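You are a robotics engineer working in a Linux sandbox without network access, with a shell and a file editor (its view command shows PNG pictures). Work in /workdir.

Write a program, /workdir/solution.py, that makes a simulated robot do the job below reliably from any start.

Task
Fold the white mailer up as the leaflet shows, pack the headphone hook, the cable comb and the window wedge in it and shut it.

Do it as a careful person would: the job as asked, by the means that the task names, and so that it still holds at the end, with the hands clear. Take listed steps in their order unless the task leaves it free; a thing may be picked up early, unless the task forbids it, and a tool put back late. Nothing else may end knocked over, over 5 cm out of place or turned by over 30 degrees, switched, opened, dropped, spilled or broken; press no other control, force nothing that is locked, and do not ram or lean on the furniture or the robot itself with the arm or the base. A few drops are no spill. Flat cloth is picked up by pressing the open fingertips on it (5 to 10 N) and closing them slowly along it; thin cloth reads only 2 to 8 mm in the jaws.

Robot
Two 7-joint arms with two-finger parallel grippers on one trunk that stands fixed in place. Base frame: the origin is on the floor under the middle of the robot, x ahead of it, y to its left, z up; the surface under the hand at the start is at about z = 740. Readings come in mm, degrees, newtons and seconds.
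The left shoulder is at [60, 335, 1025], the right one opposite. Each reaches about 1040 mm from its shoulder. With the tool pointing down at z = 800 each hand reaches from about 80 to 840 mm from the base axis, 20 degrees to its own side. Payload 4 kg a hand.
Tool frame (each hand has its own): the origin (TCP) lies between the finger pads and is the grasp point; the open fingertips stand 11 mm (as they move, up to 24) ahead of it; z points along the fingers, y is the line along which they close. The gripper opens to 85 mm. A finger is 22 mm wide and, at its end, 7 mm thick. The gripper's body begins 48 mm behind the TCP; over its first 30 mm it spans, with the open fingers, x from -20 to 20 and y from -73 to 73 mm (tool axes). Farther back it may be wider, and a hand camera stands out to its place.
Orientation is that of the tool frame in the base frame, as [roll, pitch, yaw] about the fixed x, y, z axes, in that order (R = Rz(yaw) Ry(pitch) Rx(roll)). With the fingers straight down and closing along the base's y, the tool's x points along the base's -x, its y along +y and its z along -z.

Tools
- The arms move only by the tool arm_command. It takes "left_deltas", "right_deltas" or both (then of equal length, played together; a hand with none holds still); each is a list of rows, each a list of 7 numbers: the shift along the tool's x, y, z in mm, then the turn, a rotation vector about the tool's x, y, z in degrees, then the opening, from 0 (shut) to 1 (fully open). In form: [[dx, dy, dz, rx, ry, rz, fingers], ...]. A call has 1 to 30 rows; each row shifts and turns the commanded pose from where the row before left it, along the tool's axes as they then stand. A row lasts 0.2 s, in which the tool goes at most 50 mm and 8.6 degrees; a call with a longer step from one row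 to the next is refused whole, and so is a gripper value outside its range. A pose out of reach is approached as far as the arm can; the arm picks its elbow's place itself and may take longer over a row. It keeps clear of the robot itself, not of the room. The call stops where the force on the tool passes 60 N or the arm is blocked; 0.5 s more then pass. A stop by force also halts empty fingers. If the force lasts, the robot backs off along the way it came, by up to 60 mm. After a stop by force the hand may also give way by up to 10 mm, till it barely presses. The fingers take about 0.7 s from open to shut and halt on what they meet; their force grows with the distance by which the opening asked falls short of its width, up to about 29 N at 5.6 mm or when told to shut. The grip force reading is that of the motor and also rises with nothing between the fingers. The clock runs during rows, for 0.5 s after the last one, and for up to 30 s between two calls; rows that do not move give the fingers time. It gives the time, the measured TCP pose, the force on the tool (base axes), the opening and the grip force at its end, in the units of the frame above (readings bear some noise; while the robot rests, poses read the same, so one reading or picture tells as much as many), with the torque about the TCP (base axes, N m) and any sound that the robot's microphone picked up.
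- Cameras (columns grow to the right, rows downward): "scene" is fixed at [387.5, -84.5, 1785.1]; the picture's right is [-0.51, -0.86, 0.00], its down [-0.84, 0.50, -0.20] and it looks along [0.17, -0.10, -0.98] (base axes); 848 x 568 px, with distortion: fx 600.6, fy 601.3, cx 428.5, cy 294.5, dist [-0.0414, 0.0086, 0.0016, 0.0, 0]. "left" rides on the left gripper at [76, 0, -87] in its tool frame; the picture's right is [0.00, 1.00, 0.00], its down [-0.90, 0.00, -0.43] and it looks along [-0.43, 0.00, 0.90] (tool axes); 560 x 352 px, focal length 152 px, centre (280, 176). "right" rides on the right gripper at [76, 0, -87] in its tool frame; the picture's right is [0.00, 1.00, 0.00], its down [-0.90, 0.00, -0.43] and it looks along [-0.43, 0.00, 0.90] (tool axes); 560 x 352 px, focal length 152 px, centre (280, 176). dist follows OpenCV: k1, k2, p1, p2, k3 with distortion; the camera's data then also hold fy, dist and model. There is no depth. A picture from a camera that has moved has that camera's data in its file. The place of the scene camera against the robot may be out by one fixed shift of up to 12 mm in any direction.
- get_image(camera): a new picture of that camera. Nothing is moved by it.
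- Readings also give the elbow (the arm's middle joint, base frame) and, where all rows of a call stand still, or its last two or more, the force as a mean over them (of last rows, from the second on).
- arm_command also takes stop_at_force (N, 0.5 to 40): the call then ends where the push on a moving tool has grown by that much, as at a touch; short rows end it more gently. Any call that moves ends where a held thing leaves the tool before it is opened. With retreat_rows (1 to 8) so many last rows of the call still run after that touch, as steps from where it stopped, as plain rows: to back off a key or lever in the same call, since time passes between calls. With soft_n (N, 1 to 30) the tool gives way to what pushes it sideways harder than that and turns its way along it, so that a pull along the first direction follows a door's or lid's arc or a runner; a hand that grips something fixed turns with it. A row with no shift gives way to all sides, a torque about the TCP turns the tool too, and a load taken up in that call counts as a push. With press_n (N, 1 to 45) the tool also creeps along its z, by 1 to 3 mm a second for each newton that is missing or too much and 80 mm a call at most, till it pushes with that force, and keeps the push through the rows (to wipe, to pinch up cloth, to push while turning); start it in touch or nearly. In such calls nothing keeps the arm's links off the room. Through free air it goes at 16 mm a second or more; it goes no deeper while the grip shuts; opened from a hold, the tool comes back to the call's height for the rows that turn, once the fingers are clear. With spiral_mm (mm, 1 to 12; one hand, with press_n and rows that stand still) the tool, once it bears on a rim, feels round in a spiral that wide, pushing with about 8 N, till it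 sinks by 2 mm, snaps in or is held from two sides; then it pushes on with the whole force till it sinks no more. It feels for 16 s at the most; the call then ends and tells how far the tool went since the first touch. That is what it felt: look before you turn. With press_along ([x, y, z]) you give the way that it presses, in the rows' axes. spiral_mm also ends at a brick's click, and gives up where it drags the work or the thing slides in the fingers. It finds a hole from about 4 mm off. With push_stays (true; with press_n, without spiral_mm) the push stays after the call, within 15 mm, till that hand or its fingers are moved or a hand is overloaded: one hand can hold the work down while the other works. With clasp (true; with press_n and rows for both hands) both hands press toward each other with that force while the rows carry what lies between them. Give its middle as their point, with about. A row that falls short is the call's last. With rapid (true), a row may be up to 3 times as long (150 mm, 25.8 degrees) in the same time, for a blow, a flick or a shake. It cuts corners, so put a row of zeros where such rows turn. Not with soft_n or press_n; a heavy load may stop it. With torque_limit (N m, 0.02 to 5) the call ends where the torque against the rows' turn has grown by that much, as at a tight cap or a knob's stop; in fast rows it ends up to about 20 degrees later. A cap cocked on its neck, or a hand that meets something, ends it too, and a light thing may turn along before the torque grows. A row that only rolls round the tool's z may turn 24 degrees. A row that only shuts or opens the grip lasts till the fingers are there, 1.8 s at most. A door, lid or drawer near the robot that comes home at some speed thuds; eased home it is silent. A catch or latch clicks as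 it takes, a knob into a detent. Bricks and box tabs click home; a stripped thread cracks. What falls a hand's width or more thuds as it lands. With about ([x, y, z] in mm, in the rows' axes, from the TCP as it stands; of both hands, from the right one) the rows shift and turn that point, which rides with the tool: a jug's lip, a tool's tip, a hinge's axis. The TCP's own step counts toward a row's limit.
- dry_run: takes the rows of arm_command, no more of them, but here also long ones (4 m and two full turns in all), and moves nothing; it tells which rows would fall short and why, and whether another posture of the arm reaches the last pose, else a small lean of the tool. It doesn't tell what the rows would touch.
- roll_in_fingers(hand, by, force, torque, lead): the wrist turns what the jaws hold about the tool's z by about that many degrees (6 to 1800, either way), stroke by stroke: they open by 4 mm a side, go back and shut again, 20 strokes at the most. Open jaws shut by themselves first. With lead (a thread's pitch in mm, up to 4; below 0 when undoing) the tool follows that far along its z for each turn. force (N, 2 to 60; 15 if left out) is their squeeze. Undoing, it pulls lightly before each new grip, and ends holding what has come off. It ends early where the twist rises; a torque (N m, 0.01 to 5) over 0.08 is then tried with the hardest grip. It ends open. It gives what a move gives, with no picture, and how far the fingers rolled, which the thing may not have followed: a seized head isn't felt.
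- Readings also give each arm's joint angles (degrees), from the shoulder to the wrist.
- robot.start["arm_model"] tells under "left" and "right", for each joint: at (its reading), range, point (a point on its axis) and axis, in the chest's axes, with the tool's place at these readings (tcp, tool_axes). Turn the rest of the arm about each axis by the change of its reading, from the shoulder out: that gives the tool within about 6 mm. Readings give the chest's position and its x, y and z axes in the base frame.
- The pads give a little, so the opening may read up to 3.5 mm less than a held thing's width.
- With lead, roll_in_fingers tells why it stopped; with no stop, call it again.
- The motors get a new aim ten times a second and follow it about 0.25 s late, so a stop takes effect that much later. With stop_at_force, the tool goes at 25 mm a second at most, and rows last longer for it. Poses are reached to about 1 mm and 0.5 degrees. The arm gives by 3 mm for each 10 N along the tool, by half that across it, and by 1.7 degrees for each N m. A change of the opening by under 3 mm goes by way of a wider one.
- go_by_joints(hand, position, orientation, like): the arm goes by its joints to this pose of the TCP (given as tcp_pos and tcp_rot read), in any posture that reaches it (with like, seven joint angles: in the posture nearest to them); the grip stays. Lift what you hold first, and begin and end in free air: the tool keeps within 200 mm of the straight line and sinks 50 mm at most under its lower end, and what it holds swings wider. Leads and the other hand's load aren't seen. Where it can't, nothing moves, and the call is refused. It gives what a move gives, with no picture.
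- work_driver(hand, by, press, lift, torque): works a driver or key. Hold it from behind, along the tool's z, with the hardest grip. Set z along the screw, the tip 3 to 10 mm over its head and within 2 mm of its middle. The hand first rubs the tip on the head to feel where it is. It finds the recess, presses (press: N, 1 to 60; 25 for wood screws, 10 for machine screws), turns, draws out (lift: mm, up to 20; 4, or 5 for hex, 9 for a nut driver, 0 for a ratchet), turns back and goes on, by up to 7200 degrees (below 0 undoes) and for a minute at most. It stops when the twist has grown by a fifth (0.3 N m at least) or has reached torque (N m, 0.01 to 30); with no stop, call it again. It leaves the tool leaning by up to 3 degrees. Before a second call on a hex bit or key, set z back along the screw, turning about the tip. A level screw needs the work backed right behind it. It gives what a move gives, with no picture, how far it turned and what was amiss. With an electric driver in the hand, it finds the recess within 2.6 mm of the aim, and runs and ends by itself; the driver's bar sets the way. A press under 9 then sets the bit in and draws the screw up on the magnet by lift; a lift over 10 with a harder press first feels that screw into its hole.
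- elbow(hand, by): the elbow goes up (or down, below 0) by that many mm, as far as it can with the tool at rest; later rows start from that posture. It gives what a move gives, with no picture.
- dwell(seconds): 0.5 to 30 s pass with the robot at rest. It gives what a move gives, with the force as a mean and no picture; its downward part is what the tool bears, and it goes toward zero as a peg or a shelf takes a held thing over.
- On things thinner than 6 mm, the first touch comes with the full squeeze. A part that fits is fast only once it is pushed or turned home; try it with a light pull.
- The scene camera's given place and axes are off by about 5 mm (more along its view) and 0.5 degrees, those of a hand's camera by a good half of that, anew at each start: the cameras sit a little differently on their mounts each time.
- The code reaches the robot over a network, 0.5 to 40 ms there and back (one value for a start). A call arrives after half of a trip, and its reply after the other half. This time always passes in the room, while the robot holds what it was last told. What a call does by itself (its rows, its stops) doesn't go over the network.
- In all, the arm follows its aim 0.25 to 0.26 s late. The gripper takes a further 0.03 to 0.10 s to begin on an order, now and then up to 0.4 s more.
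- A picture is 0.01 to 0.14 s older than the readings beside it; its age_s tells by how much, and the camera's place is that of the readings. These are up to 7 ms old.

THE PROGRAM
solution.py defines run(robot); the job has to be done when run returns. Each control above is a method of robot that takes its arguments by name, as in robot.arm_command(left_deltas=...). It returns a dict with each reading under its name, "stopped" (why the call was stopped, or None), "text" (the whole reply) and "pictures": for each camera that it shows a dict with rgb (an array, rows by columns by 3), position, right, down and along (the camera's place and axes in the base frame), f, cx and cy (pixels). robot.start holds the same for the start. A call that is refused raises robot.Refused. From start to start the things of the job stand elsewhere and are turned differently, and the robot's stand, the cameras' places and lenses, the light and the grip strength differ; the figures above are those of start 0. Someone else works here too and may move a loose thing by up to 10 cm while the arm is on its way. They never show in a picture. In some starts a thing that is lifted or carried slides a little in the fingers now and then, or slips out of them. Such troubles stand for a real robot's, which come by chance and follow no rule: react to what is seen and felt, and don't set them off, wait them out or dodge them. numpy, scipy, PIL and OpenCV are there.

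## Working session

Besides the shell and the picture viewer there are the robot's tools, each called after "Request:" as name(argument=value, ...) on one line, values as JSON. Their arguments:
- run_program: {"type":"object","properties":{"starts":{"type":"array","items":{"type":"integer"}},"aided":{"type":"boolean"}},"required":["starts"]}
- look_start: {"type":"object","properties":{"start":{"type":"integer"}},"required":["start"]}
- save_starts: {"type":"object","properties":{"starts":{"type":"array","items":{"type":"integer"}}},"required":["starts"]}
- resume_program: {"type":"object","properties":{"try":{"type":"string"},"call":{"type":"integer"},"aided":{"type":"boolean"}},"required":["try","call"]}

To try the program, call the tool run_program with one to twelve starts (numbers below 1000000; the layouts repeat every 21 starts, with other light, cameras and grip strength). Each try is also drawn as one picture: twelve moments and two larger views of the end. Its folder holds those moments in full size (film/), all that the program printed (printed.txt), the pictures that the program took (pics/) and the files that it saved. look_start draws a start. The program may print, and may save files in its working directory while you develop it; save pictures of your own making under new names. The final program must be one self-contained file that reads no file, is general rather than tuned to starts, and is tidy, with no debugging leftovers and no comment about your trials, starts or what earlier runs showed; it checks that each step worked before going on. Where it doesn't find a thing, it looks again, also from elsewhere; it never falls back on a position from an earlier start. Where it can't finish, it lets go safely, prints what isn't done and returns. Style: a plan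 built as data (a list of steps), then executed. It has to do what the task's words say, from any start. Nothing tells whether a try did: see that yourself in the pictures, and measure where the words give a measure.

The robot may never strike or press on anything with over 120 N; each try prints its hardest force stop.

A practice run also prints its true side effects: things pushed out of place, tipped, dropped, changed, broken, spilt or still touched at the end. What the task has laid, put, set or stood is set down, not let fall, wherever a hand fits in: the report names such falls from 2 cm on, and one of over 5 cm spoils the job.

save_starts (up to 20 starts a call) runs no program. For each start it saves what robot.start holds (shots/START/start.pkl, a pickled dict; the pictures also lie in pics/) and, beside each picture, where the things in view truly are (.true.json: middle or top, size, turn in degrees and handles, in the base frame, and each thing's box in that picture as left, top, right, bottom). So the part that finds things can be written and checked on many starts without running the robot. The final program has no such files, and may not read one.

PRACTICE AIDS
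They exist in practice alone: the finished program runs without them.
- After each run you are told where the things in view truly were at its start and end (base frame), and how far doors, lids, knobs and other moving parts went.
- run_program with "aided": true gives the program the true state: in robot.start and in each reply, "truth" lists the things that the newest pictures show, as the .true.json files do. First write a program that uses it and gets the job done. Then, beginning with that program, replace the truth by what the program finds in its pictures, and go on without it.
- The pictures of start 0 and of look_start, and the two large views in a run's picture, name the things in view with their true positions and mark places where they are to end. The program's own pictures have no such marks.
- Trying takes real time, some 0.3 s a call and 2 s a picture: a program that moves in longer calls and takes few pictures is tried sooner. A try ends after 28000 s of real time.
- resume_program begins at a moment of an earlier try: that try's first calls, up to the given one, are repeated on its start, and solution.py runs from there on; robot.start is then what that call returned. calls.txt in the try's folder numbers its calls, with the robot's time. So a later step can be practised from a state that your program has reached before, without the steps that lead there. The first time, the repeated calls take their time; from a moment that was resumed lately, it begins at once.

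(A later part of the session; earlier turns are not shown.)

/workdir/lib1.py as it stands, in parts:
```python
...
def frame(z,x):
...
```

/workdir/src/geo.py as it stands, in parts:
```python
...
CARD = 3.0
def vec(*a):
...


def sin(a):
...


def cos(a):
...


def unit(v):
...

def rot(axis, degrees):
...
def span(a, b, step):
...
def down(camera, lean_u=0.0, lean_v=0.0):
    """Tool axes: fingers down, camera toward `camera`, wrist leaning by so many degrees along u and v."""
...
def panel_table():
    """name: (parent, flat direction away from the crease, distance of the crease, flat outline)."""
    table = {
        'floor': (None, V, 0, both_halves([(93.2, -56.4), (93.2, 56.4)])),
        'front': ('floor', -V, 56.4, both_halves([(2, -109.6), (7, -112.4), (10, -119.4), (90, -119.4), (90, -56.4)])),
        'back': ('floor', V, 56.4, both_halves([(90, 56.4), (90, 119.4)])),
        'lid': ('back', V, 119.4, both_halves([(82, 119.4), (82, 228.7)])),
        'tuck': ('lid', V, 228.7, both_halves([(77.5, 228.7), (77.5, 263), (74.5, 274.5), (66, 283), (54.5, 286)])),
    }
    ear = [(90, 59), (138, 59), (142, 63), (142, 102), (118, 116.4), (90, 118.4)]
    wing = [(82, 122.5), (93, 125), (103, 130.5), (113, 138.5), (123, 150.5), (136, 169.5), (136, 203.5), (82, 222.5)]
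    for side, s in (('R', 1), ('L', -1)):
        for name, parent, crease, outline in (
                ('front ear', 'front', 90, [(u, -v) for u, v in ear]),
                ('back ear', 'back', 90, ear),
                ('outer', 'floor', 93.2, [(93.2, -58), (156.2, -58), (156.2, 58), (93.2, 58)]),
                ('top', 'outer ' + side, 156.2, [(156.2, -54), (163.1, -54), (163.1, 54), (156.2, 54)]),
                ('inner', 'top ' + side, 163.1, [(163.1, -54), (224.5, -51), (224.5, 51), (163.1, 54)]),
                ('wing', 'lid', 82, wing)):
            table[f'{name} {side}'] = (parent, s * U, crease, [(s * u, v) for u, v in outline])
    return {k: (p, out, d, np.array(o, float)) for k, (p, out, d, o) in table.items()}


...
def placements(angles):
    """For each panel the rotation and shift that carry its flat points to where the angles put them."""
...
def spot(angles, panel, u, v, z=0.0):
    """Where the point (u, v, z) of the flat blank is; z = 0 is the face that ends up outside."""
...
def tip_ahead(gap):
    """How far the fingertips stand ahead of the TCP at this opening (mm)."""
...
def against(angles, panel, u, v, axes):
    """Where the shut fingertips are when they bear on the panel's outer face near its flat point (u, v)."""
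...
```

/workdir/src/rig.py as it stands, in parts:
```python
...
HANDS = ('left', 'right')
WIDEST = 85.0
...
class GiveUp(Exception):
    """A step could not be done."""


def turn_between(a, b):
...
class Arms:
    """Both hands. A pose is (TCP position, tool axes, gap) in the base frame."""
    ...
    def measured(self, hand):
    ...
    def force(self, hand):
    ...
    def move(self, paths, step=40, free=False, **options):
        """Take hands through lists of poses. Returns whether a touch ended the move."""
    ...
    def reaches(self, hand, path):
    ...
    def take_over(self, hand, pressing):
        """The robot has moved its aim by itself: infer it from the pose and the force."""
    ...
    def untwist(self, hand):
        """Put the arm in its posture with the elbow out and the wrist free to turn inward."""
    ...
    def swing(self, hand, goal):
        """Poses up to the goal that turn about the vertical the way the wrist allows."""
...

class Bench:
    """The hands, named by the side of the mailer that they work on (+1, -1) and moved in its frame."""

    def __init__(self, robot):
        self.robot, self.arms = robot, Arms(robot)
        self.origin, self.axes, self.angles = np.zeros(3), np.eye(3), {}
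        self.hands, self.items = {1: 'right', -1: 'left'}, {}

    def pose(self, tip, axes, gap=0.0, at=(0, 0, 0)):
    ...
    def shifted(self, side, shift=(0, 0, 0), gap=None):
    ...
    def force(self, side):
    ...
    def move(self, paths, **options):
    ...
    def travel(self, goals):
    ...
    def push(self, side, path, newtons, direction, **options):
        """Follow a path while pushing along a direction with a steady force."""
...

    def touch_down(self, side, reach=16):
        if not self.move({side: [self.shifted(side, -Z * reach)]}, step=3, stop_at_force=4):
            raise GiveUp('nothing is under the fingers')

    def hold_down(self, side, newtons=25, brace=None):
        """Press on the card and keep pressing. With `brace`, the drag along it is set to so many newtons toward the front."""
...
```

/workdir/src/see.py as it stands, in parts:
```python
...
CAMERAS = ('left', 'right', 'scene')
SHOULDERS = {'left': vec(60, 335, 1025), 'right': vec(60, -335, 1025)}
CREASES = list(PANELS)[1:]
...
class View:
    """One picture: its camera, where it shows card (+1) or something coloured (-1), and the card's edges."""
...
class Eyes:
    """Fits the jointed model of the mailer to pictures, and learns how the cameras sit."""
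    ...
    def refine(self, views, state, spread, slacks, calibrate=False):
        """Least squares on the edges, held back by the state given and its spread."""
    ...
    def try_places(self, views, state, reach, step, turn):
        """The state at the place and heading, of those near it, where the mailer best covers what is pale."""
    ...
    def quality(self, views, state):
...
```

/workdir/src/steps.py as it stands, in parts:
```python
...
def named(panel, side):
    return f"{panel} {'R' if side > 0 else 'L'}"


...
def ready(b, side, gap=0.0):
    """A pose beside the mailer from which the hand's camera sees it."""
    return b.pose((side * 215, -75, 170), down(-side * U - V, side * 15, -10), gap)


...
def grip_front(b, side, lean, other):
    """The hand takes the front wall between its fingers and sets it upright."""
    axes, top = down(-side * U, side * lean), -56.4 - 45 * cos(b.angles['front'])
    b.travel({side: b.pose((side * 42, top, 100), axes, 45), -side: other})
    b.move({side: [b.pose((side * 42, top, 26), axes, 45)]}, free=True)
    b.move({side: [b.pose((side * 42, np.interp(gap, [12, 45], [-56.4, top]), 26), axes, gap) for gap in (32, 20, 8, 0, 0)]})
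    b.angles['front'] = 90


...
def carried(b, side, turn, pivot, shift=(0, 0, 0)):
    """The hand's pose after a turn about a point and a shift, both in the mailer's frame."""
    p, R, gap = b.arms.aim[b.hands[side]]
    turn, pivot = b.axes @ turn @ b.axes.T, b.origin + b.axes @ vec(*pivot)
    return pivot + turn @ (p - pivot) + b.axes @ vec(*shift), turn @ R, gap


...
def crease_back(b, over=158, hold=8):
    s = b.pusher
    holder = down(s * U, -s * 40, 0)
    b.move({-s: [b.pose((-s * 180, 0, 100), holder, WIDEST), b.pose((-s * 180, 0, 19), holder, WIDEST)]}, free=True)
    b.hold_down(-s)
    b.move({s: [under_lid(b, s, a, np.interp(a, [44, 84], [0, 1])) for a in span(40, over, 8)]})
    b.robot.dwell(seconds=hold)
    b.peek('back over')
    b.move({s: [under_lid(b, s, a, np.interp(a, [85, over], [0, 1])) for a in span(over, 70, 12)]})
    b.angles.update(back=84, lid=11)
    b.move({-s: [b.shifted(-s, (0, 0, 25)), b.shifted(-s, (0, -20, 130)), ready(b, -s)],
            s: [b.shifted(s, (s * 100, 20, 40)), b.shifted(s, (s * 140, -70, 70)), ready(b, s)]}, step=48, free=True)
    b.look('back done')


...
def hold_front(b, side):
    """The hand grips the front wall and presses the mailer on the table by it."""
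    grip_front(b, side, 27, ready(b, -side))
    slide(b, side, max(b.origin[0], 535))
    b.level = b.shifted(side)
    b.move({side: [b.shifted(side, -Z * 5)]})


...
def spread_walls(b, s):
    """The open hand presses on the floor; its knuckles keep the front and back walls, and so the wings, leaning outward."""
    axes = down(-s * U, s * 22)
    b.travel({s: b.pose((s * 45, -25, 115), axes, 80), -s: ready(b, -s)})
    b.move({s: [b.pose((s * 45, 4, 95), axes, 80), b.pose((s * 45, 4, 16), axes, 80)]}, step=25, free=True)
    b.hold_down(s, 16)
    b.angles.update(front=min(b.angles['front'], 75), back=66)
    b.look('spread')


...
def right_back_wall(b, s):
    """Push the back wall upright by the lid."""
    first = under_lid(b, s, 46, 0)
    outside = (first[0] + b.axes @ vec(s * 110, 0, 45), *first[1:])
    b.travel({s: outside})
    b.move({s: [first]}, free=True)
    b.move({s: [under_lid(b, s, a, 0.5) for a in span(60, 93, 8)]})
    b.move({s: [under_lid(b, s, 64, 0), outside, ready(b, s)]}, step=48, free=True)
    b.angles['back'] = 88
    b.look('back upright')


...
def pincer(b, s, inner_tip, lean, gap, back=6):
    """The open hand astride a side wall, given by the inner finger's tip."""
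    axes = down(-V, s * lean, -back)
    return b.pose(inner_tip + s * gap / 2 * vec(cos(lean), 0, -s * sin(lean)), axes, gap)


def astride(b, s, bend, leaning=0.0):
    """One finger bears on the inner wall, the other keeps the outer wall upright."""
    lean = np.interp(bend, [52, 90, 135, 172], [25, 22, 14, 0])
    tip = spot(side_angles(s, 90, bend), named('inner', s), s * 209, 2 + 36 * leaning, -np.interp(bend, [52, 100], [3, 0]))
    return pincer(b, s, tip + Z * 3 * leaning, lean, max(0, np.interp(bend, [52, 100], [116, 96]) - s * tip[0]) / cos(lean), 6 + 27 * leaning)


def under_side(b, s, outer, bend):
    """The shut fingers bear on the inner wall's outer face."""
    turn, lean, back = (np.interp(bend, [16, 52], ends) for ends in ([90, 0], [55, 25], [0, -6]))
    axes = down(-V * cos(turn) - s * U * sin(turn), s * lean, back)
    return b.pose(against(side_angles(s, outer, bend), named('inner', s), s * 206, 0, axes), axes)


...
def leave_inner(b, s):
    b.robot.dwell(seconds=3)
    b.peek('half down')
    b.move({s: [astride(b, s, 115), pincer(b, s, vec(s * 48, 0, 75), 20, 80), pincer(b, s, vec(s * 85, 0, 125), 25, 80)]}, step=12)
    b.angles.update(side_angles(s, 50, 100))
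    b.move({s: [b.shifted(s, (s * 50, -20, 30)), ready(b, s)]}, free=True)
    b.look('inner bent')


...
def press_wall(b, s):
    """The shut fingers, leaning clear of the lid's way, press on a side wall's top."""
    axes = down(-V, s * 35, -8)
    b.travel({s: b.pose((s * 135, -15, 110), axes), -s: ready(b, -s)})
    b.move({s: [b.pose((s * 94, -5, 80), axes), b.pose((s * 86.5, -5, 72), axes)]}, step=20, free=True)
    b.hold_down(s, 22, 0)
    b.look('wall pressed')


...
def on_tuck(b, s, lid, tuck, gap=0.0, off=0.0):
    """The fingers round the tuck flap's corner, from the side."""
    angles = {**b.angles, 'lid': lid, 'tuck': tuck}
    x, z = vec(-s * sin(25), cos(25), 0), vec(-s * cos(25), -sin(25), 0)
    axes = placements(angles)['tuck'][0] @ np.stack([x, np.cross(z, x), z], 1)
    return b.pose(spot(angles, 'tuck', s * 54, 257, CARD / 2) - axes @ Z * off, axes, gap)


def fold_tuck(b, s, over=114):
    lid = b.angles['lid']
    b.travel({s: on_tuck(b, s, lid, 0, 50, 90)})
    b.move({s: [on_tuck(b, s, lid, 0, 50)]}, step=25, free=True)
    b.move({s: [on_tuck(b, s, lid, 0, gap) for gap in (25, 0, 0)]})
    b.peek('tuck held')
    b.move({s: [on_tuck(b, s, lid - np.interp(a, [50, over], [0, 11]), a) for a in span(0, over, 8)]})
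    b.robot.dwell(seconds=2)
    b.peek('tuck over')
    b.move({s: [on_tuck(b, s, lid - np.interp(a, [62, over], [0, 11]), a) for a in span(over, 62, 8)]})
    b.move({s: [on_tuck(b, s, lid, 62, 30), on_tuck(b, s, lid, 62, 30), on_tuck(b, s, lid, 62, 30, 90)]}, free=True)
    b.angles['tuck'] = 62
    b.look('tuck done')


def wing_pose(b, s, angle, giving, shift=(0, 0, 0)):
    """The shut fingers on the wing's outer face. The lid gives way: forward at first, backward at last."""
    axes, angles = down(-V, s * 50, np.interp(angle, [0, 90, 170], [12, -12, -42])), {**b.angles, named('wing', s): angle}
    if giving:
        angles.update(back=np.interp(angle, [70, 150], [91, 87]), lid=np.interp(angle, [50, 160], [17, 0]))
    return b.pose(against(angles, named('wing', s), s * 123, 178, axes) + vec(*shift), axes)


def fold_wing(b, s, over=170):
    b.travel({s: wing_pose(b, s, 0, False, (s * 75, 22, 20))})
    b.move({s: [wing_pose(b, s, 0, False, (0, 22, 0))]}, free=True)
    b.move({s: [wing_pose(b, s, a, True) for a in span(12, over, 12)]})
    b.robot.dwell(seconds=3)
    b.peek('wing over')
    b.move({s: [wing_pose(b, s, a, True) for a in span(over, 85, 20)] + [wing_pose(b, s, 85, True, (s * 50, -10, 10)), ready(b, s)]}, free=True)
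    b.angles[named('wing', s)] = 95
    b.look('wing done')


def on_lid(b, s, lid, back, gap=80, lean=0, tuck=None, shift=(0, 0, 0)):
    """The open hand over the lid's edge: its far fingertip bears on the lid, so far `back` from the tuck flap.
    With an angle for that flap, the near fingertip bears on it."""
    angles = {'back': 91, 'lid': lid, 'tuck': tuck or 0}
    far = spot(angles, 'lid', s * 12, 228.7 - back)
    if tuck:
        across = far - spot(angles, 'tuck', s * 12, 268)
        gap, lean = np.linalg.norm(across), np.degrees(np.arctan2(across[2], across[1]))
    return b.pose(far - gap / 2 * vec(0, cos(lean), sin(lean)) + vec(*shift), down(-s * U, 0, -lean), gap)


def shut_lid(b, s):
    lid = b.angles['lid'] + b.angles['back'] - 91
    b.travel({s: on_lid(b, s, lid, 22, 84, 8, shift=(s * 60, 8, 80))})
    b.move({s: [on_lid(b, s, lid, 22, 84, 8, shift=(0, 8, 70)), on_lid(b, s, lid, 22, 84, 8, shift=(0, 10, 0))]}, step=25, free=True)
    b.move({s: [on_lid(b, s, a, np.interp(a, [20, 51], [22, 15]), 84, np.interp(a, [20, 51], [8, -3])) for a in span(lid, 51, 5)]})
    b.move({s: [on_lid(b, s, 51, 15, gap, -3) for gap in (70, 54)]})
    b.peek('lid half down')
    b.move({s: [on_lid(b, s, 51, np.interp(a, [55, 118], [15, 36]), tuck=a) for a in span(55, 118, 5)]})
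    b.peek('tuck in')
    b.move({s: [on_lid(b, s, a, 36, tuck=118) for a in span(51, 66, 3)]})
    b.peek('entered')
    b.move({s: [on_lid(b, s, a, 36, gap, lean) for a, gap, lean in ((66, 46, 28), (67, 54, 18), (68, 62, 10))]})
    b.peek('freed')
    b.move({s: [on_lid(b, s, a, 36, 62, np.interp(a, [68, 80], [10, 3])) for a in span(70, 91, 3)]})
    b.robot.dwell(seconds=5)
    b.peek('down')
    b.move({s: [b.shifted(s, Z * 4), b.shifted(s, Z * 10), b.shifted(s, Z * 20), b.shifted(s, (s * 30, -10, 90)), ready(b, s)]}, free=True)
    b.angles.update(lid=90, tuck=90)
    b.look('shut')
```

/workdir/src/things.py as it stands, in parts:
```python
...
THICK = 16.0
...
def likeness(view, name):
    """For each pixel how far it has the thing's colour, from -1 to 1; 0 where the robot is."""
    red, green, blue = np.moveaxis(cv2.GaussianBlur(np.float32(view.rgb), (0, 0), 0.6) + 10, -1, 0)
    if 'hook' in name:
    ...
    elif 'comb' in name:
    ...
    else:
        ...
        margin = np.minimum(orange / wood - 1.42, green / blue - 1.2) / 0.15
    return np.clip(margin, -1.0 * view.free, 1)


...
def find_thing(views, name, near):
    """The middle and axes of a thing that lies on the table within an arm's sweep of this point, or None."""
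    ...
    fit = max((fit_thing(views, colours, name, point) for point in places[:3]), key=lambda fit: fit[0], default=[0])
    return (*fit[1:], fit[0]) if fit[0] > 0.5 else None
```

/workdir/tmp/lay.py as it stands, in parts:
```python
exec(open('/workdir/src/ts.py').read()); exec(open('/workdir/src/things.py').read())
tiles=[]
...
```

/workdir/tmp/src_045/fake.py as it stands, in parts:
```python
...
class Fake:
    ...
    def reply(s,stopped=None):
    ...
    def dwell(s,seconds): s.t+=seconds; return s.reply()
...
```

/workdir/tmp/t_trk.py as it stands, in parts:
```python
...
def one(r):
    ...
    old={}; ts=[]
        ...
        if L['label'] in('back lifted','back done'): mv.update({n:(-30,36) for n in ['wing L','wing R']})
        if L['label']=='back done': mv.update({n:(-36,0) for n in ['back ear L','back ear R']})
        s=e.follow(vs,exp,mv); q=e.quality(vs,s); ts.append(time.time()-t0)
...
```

View /workdir/tmp/o.png

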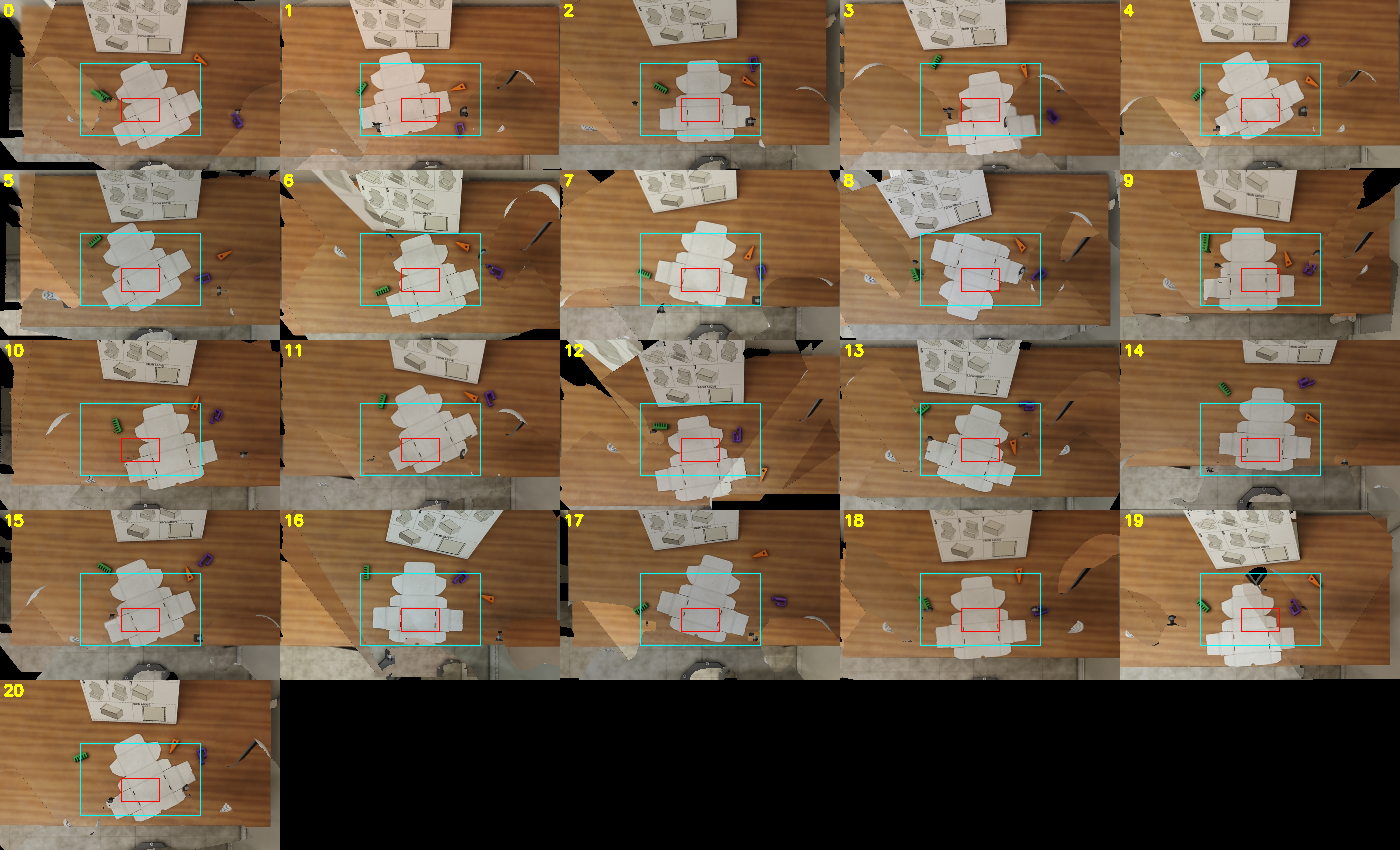

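```bash
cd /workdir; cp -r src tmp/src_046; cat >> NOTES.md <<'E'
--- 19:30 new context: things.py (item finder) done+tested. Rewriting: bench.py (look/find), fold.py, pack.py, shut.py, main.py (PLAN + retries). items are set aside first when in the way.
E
python3 - <<'E'
s=open('src/rig.py').read()
i=s.index('class Bench:')
arms=s[:i].rstrip()+'\n'
arms=arms.replace('GiveUp','Trouble').replace('"""A step could not be done."""','"""A step did not go as planned."""')
open('src/arms.py','w').write(arms)
bench=s[i:].replace('GiveUp','Trouble')
bench=bench.replace('''        self.robot, self.arms = robot, Arms(robot)
        self.origin, self.axes, self.angles = np.zeros(3), np.eye(3), {}
        self.hands, self.items = {1: 'right', -1: 'left'}, {}
''','''        self.robot, self.arms, self.eyes = robot, Arms(robot), Eyes(TABLE)
        self.hands, self.things, self.attempt = {1: 'right', -1: 'left'}, {}, 0
        self.believe(np.r_[WORK_PLACE[:2], -90, np.zeros(len(CREASES))])

    def believe(self, state):
        self.origin, self.axes = vec(*state[:2], TABLE), rot(Z, state[2])
        self.angles = dict(zip(CREASES, state[3:]))

    def state(self):
        return np.r_[self.origin[:2], np.degrees(np.arctan2(self.axes[1, 0], self.axes[0, 0])), list(self.angles.values())]

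    def views(self, cameras=CAMERAS):
        return [View(name, {**self.arms.reply, 'pictures': self.robot.get_image(camera=name)['pictures']}, self.eyes.mounts[name])
                for name in cameras]

    def look(self, changes=()):
        """Fit the model to new pictures and return how far the mailer was from where it was thought to be.
        For each crease that may have moved, `changes` has the angle expected or the range to search."""
        limits, before = {}, self.state()
        for name, change in dict(changes).items():
            limits[name] = change
            if np.ndim(change) == 0:
                limits[name] = min(self.angles[name], change) - 10, max(self.angles[name], change) + 10
                self.angles[name] = change
        back, lid = self.angles['back'], self.angles['lid']
        if back > 10:
            limits = {'back': (back - 24, min(96, back + 24)), 'lid': (lid - 30, lid + 21), **limits}
        views = self.views()
        state = self.eyes.follow(views, self.state(), limits)
        if self.eyes.quality(views, state) < 0.18:
            raise Trouble('the mailer is not seen where it should be')
        self.believe(state)
        return np.linalg.norm((state - before)[:3] * (1, 1, 2))

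    def check(self, least):
        """These creases must be folded at least so far."""
        for name, angle in least.items():
            if self.angles[name] < angle:
                raise Trouble(f'the {name} panel stands at only {self.angles[name]:.0f} degrees')
''')
bench=bench.replace('''    def touch_down(self''','''    def approach(self, side, path, newtons=8):
        """Follow a path on which nothing should be met."""
        if self.move({side: path}, step=5, stop_at_force=newtons):
            raise Trouble('something is in the way of the fingers')

    def touch_down(self''')
open('src/bench.py','w').write('''

# ---------------------------------------------------------------- the hands and the eyes at the mailer
TABLE = 740.0
WORK_PLACE = vec(550, 0, TABLE)


'''+bench)
t=open('src/things.py').read()
t=t.replace('''"""For each pixel how far it has the thing's colour, from -1 to 1; 0 where the robot is."""''','''"""For each pixel how far it has the thing's colour, from -1 to 1. Robot and card may hide it and count less."""''')
t=t.replace("return np.clip(margin, -1.0 * view.free, 1)","return np.float32(np.clip(margin, np.where(view.card > 0, -0.4, -1.0 * view.free), 1))")
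t=t.replace("return (*fit[1:], fit[0]) if fit[0] > 0.5 else None","return fit[1:] if fit[0] > 0.5 else None")
open('src/things.py','w').write(t)
E
git --version >/dev/null 2>&1; rm src/rig.py src/steps.py src/m2.py
cat > src/fold.py <<'E'


# ---------------------------------------------------------------- finding and turning the blank
def named(panel, side):
    return f"{panel} {'R' if side > 0 else 'L'}"


def ready(b, side, gap=0.0):
    """A pose beside the mailer from which the hand's camera sees it."""
    return b.pose((side * 215, -75, 170), down(-side * U - V, side * 15, -10), gap)


def upright(b, side, place, heading, gap=WIDEST):
    """The pose with the fingertips at this place in the base frame and the camera turned inward by `heading`."""
    return vec(*place) + Z * tip_ahead(gap), down(vec(-cos(heading), side * sin(heading), 0)), gap


def fit_blank(b, views, least, search=()):
    """Fit the flat blank, and how the cameras sit, to these pictures."""
    state = b.state()
    for reach, step, turn in search:
        state = b.eyes.try_places(views, state, reach, step, turn)
    spread = np.r_[20, 20, 5, np.full(len(CREASES), 0.01)]
    state = b.eyes.refine(views, state, spread, (12, 8, 5, 3, 2, 1.5, 1.5), calibrate=True)
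    if b.eyes.quality(views, state) < least:
        b.eyes = Eyes(TABLE)
        raise Trouble('the blank is not seen clearly')
    b.believe(state)


def find_mailer(b):
    """Find the blank, then look at it from three sides to learn how the cameras sit."""
    for hand in HANDS:
        b.arms.untwist(hand)
    if b.attempt:
        b.travel({s: upright(b, s, (420 + 50 * b.attempt, -s * (560 - 100 * b.attempt), TABLE + 260), 60) for s in b.hands})
    fit_blank(b, b.views(), 0.6, ((270, 30, 180), (32, 8, 12)))
    (x, y, _), views = b.origin + b.axes @ V * 50, []
    for heading in (0, 90, 180):
        b.travel({s: upright(b, s, (min(x + 70 * cos(heading), 620), y - s * (135 + 40 * sin(heading)), TABLE + 110), heading)
                  for s in b.hands})
        views += b.views()
    fit_blank(b, views, 0.72)
    b.look()


def drag(b, middle, pivot):
    """Both hands press lightly on the card and turn it one stroke toward facing the robot, with `pivot` toward `middle`."""
    turn = np.clip((-90 - b.state()[2] + 180) % 360 - 180, -56, 56)
    start, spoke = b.origin + b.axes @ pivot, rot(Z, -turn / 2) @ -V * 95

    def pose(side, share, height):
        R = down(vec(-cos(30), side * sin(30), 0), 0, -side * 15)
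        tip = start + share * (middle - start) + rot(Z, share * turn) @ spoke * side + Z * height
        return tip - R @ Z * tip_ahead(0), R, 0.0

    b.travel({side: pose(side, 0, 110) for side in b.hands})
    b.move({side: [pose(side, 0, 12)] for side in b.hands}, free=True)
    for side in b.hands:
        b.move({side: [b.shifted(side, -Z * 14)]}, step=3, stop_at_force=3)
    depth = {side: b.tip(side)[2] - 2.5 for side in b.hands}
    b.move({side: [pose(side, share, depth[side]) for share in np.linspace(0, 1, 9)] for side in b.hands}, step=12)
    b.move({side: [pose(side, 1, 25), pose(side, 1, 110)] for side in b.hands}, free=True)
    views = b.views()
    b.believe(b.eyes.try_places(views, b.eyes.try_places(views, b.state() + np.r_[0, 0, turn / 2, np.zeros(len(CREASES))],
                                                         120, 20, 50), 24, 8, 10))
    b.look()


def turn_blank(b):
    """Turn the blank till its lid points away from the robot."""
    pivot = vec(0, 45, 0)
    middle = b.origin + b.axes @ pivot - vec(45, 0, 0)
    for _ in range(14):
        if b.axes[1, 0] < -cos(33):
            return
        drag(b, middle, pivot)
    raise Trouble('the blank does not turn')


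# ---------------------------------------------------------------- the front and back walls
CORNER = (-11, 0, 0)


def lift_front(b, s):
    """One hand holds the floor down. The other pushes against the front wall's edge and so takes it up by friction."""
    u, lifter, holder = s * 28, down(-V, 0, 1), down(V, -s * 22, 2)
    b.travel({-s: b.pose((-s * 40, 30, 110), holder), s: b.pose((s * 70, -115, 110), lifter)})
    b.move({-s: [b.pose((u, 18, 50), holder), b.pose((u, 18, 14), holder)],
            s: [b.pose((u, -116, 40), lifter), b.pose((u, -105, 11), lifter, at=CORNER)]}, free=True)
    if b.look() > 7:
        raise Trouble('the mailer has moved')
    b.hold_down(-s, 28, 8)
    b.touch_down(s)
    low = b.tip(s, CORNER)[2] - 3.0
    b.move({s: [b.shifted(s, Z * 3), b.shifted(s, (0, -24, 3)), b.pose((u, -129, low), lifter, at=CORNER)]}, step=12)
    if not b.move({s: [b.shifted(s, V * 20)]}, step=2, stop_at_force=4):
        raise Trouble('the front edge is not felt')
    b.push(s, [b.shifted(s, V * min(row, 4)) for row in range(1, 9)], 16, V)
    edge = b.tip(s, CORNER)[1]
    for start, end in ((0, 21), (21, 48)):
        b.push(s, [b.shifted(s, 63 * vec(0, cos(start) - cos(a), sin(a) - sin(start))) for a in span(start, end, 3)], 16, V)
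        if b.tip(s, CORNER)[1] > edge + 63 * (1 - cos(end)) + 9:
            break
    b.move({s: [b.shifted(s, (0, -28, -2)), b.shifted(s, (0, -54, -8))]}, free=True)
    b.move({-s: [b.shifted(-s, (0, 5, 26)), b.pose((u, 40, 20), holder)]}, free=True)
    b.look({'front': 20})
    b.check({'front': 12})


def fold_front(b, over=144):
    """Fold the front wall far past upright and hold it there, so that it springs back to about upright."""
    s = -1 if (b.origin - b.axes @ V * 120)[1] < 0 else 1
    u, wedge, holder = s * 28, down(-V, 0, -20), down(V, -s * 22, 2)

    def path(angles, slack=0):
        tips = [spot({'front': a}, 'front', u, -102.4) if a >= 70 else
                spot({'front': a}, 'front', u, -119.4) - 17 * vec(0, -sin(20), cos(20)) for a in angles]
        return [b.pose(np.maximum(tip - V * slack, (-999, -999, 10.5)), wedge, at=CORNER) for tip in tips]

    if b.angles['front'] < 12:
        lift_front(b, s)
    else:
        b.travel({-s: b.pose((-s * 40, 40, 110), holder), s: b.pose((s * 70, -140, 110), wedge)})
        b.move({-s: [b.pose((u, 40, 50), holder)], s: [b.pose((u, -140, 50), wedge)]}, free=True)
    b.move({-s: [b.pose((u, 40, 14), holder)], s: path([15], 14)}, free=True)
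    b.hold_down(-s)
    b.move({s: path(span(20, over, 9))})
    b.robot.dwell(seconds=6)
    b.move({s: path(span(over, 90, 12)) + path([80], 14)})
    b.move({-s: [b.shifted(-s, (0, 0, 25)), b.shifted(-s, (-s * 58, -10, 100))],
            s: [b.shifted(s, (0, -10, 25)), b.shifted(s, (s * 120, -10, 80))]}, free=True)
    b.look({'front': 80})


def grip_front(b, side, lean):
    """The hand takes the front wall between its fingers and sets it upright."""
    axes, top = down(-side * U, side * lean), -56.4 - 45 * cos(b.angles['front'])
    b.travel({side: b.pose((side * 42, top, 100), axes, 45), -side: ready(b, -side)})
    b.approach(side, [b.pose((side * 42, top, 26), axes, 45)])
    b.move({side: [b.pose((side * 42, np.interp(gap, [12, 45], [-56.4, top]), 26), axes, gap) for gap in (32, 20, 8, 0, 0)]})
    b.angles['front'] = 90


def release_front(b, side):
    axes = b.axes.T @ b.arms.aim[b.hands[side]][1]
    b.move({side: [b.shifted(side, Z * 3, 14), b.shifted(side, Z * 8, 36), b.shifted(side, Z * 8 - axes @ Z * 70, 36)]}, free=True)
    b.angles['front'] = min(b.angles['front'], 82)


def stand_back(b):
    b.travel({side: ready(b, side) for side in b.hands})


def carried(b, side, turn, pivot, shift=(0, 0, 0)):
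    """The hand's pose after a turn about a point and a shift, both in the mailer's frame."""
    p, R, gap = b.arms.aim[b.hands[side]]
    turn, pivot = b.axes @ turn @ b.axes.T, b.origin + b.axes @ vec(*pivot)
    return pivot + turn @ (p - pivot) + b.axes @ vec(*shift), turn @ R, gap


def slide(b, x):
    """Held by its front wall, the mailer is slid till it stands square before the robot, at this distance."""
    turn = -90 - b.state()[2]
    shift = b.axes.T @ (vec(x, np.clip(b.origin[1], -15, 15), TABLE) - b.origin)
    if abs(turn) > 3 or np.linalg.norm(shift) > 8:
        b.move({side: [carried(b, side, rot(Z, f * turn), (0, 0, 0), f * shift) for f in np.linspace(0, 1, 8)]
                for side in b.hands}, step=20)
        b.origin, b.axes = b.origin + b.axes @ shift, rot(Z, turn) @ b.axes
    b.look()


def under_lid(b, s, angle, load=1.0):
    """The shut fingers, coming from the side, bear on the lid's outer face; past upright they slide down to the back wall."""
    axes = down(-s * U, s * np.interp(angle, [30, 90, 150], [62, 52, 38]), np.interp(angle, [20, 90, 140], [-5, 22, 12]))
    v, bend = np.interp(angle, [93, 148], [163, 115]), load * np.interp(angle, [93, 130], [6, 0])
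    return b.pose(against({'back': angle, 'lid': bend}, 'lid' if v > 124 else 'back', s * 66, v, axes), axes)


def beside_lid(b, s, angle):
    p, R, gap = under_lid(b, s, angle, 0)
    return p + b.axes @ vec(s * 110, 0, 45), R, gap


def lift_back(b, s, up_to=76):
    """One hand tilts the blank by its front wall, so that the other gets under the lid and can bend the back wall up."""
    axes, holder, tilt = down(-s * U, s * 62, -5), down(s * U, -s * 20, -15), 18 + 2 * b.attempt
    grip_front(b, -s, -10)
    slide(b, np.clip(545, b.origin[0] - 70, b.origin[0] - (0 if b.attempt else 10) - 40 * abs(b.axes[0, 0])))
    b.travel({s: b.pose((s * 200, 130, 110), axes)})
    b.move({-s: [carried(b, -s, rot(-s * V, a), (-s * 160, 0, 0)) for a in span(6, tilt, 7)], s: [b.pose((s * 175, 160, 70), axes)]})
    b.peek('tilted')
    b.move({s: [b.pose((s * 140, 162, 52), axes), b.pose((s * 66, 165, 17), axes)]}, step=25)
    b.move({-s: [carried(b, -s, rot(s * V, tilt - 11), (-s * 160, 0, 0))]}, step=10)
    release_front(b, -s)
    b.move({-s: [b.pose((-s * 30, 0, 110), holder), b.pose((-s * 30, 0, 40), holder)]})
    b.move({-s: [b.pose((-s * 30, 0, 10), holder)]}, step=8)
    b.hold_down(-s, 22)
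    b.look({'front': (60, 90), 'back': (0, 24), 'lid': (-6, 12), named('wing', s): (0, 36)})
    b.move({s: [under_lid(b, s, a) for a in span(20, up_to, 8)]})
    b.peek('back up')
    b.move({s: [under_lid(b, s, a, np.interp(a, [40, up_to], [0, 1])) for a in span(up_to, 28, 12)]})
    b.move({-s: [b.shifted(-s, (0, 0, 25)), b.shifted(-s, (-s * 30, -10, 100))]}, free=True)
    b.look({'back': 34, 'front': (60, 90), named('wing', s): (0, 36)})
    b.check({'back': 22})


def fold_back(b, over=154):
    """Fold the back wall, with the lid, far past upright and hold it there."""
    s = (1 if b.origin[1] > 0 else -1) * (-1) ** (b.attempt // 2)
    holder = down(s * U, -s * 48, 0)
    if b.angles['back'] < 28:
        lift_back(b, s)
    else:
        first = min(b.angles['back'] - 6, 50)
        b.travel({s: beside_lid(b, s, first), -s: b.pose((-s * 180, -10, 110), holder, WIDEST)})
        b.move({s: [under_lid(b, s, first, 0)]}, free=True)
    b.move({-s: [b.pose((-s * 160, -4, 100), holder, WIDEST), b.pose((-s * 160, -4, 20), holder, WIDEST)]}, free=True)
    b.hold_down(-s, 31)
    b.move({s: [under_lid(b, s, a, np.interp(a, [40, 84], [0, 1])) for a in span(40, over, 8)]})
    b.robot.dwell(seconds=8)
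    b.peek('back over')
    b.move({s: [under_lid(b, s, a, 0) for a in span(over, 70, 12)]})
    b.move({-s: [b.shifted(-s, (0, 0, 25)), b.shifted(-s, (-s * 20, -20, 130)), ready(b, -s)],
            s: [b.shifted(s, (s * 100, 20, 40)), b.shifted(s, (s * 140, -70, 70)), ready(b, s)]}, step=48, free=True)
    b.look({'back': 84, 'front': (56, 90), 'wing L': (-30, 36), 'wing R': (-30, 36), 'back ear L': (-36, 24), 'back ear R': (-36, 24)})


def make_room(b):
    """With the lid off the table there is room to slide the mailer to where both hands work best."""
    if b.origin[0] < 532 or abs(b.origin[1]) > 35 or abs(b.axes[0, 0]) > sin(8):
        grip_front(b, 1, 27)
        slide(b, WORK_PLACE[0])
        release_front(b, 1)
        stand_back(b)
        b.look({'front': (60, 90)})


def right_back_wall(b, s):
    """Push the back wall upright by the lid."""
    b.travel({s: beside_lid(b, s, 46)})
    b.move({s: [under_lid(b, s, 46, 0)]}, free=True)
    b.move({s: [under_lid(b, s, a, 0.5) for a in span(60, 93, 8)]})
    b.move({s: [under_lid(b, s, 64, 0), beside_lid(b, s, 46), ready(b, s)]}, step=48, free=True)
    b.look({'back': 86})


# ---------------------------------------------------------------- the ears
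# For each ear, by its angle: the height of the push, the camera's turn toward the middle, the lean along u and v.
EAR_SWEEPS = {'back ear': ([0, 40, 80, 160], [28, 24, 20, 20], [30] * 4, [57, 57, 52, 36], [18, 6, -18, -24]),
              'front ear': ([0, 60, 110, 150], [24, 22, 22, 22], [17, 6, 0, 0], [32, 32, 32, 28], [-28, -20, -10, 0])}


def spread_walls(b, s):
    """The open hand presses on the floor; its knuckles keep the front and back walls, and so the wings, leaning outward."""
    axes = down(-s * U, s * 22)
    b.travel({s: b.pose((s * 45, -25, 115), axes, 80), -s: ready(b, -s)})
    b.move({s: [b.pose((s * 45, 4, 95), axes, 80), b.pose((s * 45, 4, 16), axes, 80)]}, step=25, free=True)
    b.hold_down(s, 16)
    b.angles['front'] = min(b.angles['front'], 72)
    b.look({'back': 66})


def ear_pose(b, s, ear, angle, shift=(0, 0, 0)):
    height, turn, lean_u, lean_v = (np.interp(angle, EAR_SWEEPS[ear][0], row) for row in EAR_SWEEPS[ear][1:])
    axes = down(-V * cos(turn) - s * U * sin(turn), s * lean_u, lean_v)
    name, v = named(ear, s), (56.4 + height) * (1 if ear == 'back ear' else -1)
    tip = against({**b.angles, name: angle}, name, s * (90 + np.interp(angle, [0, 60], [42, 38])), v, axes)
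    return b.pose(tip + vec(*shift), axes)


def fold_ears(b, s, over=160):
    """Sweep both ears of one side far in, so that they spring back to about square."""
    spread_walls(b, -s)
    ears = [(ear, back) for ear, back in (('back ear', 1), ('front ear', -1)) if b.angles[named(ear, s)] < 72]
    for ear, back in ears:
        first = min(0, b.angles[named(ear, s)])
        b.move({s: [ear_pose(b, s, ear, first, shift) for shift in
                    ((s * 75, back * 10, 60), (s * 30, back * 16, 5), (0, back * 14, 0))]}, free=True)
        b.move({s: [ear_pose(b, s, ear, a) for a in span(first, over, 12)]})
        b.robot.dwell(seconds=2)
        b.move({s: [ear_pose(b, s, ear, a) for a in span(over, 80, 20)]})
        b.move({s: [ear_pose(b, s, ear, 80, (s * 45, 0, 35))]}, free=True)
    b.move({s: [b.shifted(s, (s * 20, 0, 70))]}, free=True)
    b.move({-s: [b.shifted(-s, shift) for shift in (Z * 20, (-s * 10, -4, 85), (-s * 20, -35, 115))]}, free=True)
    stand_back(b)
    b.look({'front': (60, 90), **{named(ear, s): 89 for ear, _ in ears}})


# ---------------------------------------------------------------- the side walls
def side_angles(s, outer, bend=0.0):
    top = np.interp(bend, [0, 30, 90, 140, 180], [0, 15, 63, 50, 65])
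    return {named('outer', s): outer, named('top', s): top, named('inner', s): bend - top}


def hold_front(b, s):
    """The hand grips the front wall and presses the mailer on the table by it."""
    grip_front(b, s, 27)
    slide(b, max(b.origin[0], 535))
    b.move({s: [b.shifted(s, -Z * 5)]})


def hold_side(b, s):
    """The hand grips a finished side wall and keeps the lid back with its body."""
    axes = down(-V)
    b.travel({s: b.pose((s * 90.3, -20, 110), axes, 34), -s: ready(b, -s)})
    b.move({s: [b.pose((s * 90.3, -10, 76), axes, 34)]}, free=True)
    b.approach(s, [b.pose((s * 90.3, 0, 36), axes, 34)])
    b.move({s: [b.pose((s * 90.3, 24, 32), axes, gap) for gap in (30, 0, 0)]}, step=10)
    b.look()


def release_side(b, s):
    b.move({s: [b.shifted(s, gap=34), b.shifted(s, (0, -15, 15), 34), b.shifted(s, (0, -40, 65), 34)]}, free=True)


def pincer(b, s, inner_tip, lean, gap):
    """The open hand astride a side wall, given by the inner finger's tip."""
    return b.pose(inner_tip + s * gap / 2 * vec(cos(lean), 0, -s * sin(lean)), down(-V, s * lean, -6), gap)


def astride(b, s, bend):
    """One finger bears on the inner wall, the other keeps the outer wall upright."""
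    lean = np.interp(bend, [52, 90, 135, 172], [25, 22, 14, 0])
    tip = spot(side_angles(s, 90, bend), named('inner', s), s * 209, 2, -np.interp(bend, [52, 100], [3, 0]))
    return pincer(b, s, tip, lean, max(0, np.interp(bend, [52, 100], [116, 96]) - s * tip[0]) / cos(lean))


def under_side(b, s, outer, bend):
    """The shut fingers bear on the inner wall's outer face."""
    turn, lean, back = (np.interp(bend, [16, 52], ends) for ends in ([90, 0], [55, 25], [0, -6]))
    axes = down(-V * cos(turn) - s * U * sin(turn), s * lean, back)
    return b.pose(against(side_angles(s, outer, bend), named('inner', s), s * 206, 0, axes), axes)


def raise_side(b, s):
    """The shut fingers get under a side wall and push it upright. If it lies flat, the other hand tilts the mailer for that."""
    if b.angles[named('outer', s)] < 30:
        axes, pressing = down(-s * U, s * 55, 0), b.shifted(-s)
        pivot, tilt = (185, 10) if b.angles[named('outer', -s)] < 20 else (105, 12)
        b.travel({s: b.pose((s * 275, -5, 100), axes)})
        b.move({-s: [b.shifted(-s, Z * 5)]})
        b.move({-s: [carried(b, -s, rot(-s * V, a), (-s * pivot, 0, 0)) for a in span(4, tilt + 3 * b.attempt, 4)],
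                s: [b.pose((s * 270, -5, 55), axes), b.pose((s * 262, -5, 15), axes)]}, step=20)
        b.peek('tilted')
        b.move({s: [b.pose((s * 204, -5, 16), axes)]}, step=20)
        b.move({-s: [pressing], s: [under_side(b, s, 16, 8)]}, step=8)
        b.move({s: [under_side(b, s, a, 14) for a in span(20, 90, 8)]})
    else:
        p, R, gap = under_side(b, s, 24, 0)
        b.travel({s: (p + b.axes @ vec(s * 70, 0, 25), R, gap)})
        b.move({s: [(p, R, gap)]}, free=True)
        b.move({s: [under_side(b, s, a, np.interp(a, [45, 65], [0, 14])) for a in span(32, 90, 8)]})
    b.angles.update({named('top', s): 7, named('inner', s): 7})
    b.look({named('outer', s): 90})
    b.check({named('outer', s): 70})


def lean_side(b, s):
    """Raise a side wall and leave it leaning, so that a finger gets under it later."""
    hold_front(b, -s)
    raise_side(b, s)
    b.move({s: [under_side(b, s, 70, 5), under_side(b, s, 40, 0)]})
    b.move({s: [b.shifted(s, (s * 45, 0, 10)), b.shifted(s, (s * 55, -50, 70)), ready(b, s)]}, free=True)
    release_front(b, -s)
    stand_back(b)
    b.angles.update(side_angles(s, 48))
    b.look({'front': (60, 90), named('outer', s): (0, 80)})


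def bend_inner(b, s):
    """From pushing the raised side wall, the hand opens astride it and bends the inner wall down."""
    b.move({s: [under_side(b, s, 90, a) for a in span(16, 52, 4)]})
    b.move({s: [astride(b, s, 52)] * 2}, step=8)
    b.move({s: [astride(b, s, a) for a in span(59, 140, 7)]})
    b.peek('half down')


def leave_inner(b, s):
    """Open the hand wide and let the bent side wall spring back."""
    b.move({s: [astride(b, s, 115), pincer(b, s, vec(s * 48, 0, 75), 20, 80), pincer(b, s, vec(s * 85, 0, 125), 25, 80)]}, step=12)
    b.move({s: [b.shifted(s, (s * 50, -20, 30)), ready(b, s)]}, free=True)
    b.angles.update(side_angles(s, 50, 100))
    b.look({named('outer', s): (20, 92), named('inner', s): (-50, 120)})


def roll_side(b, s):
    """The open hand pushes a side wall whose inner wall is already bent upright, and bends that down."""
    def pushing(outer):
        lean, gap = np.interp(outer, [45, 90], [55, 20]), np.interp(outer, [45, 90], [80, 56])
        tip = spot(side_angles(s, outer), named('outer', s), s * 135, 0, -1)
        return pincer(b, s, tip - s * gap * vec(cos(lean), 0, -s * sin(lean)), lean, gap)

    p, R, gap = pushing(45)
    b.travel({s: (p + b.axes @ vec(s * 60, 0, 40), R, gap)})
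    b.move({s: [(p + b.axes @ vec(s * 30, 0, 0), R, gap)]}, free=True)
    b.move({s: [pushing(a) for a in span(45, 90, 8)]}, step=15)
    b.move({s: [astride(b, s, a) for a in span(105, 140, 7)]})
    b.peek('half down')


def latch_side(b, s):
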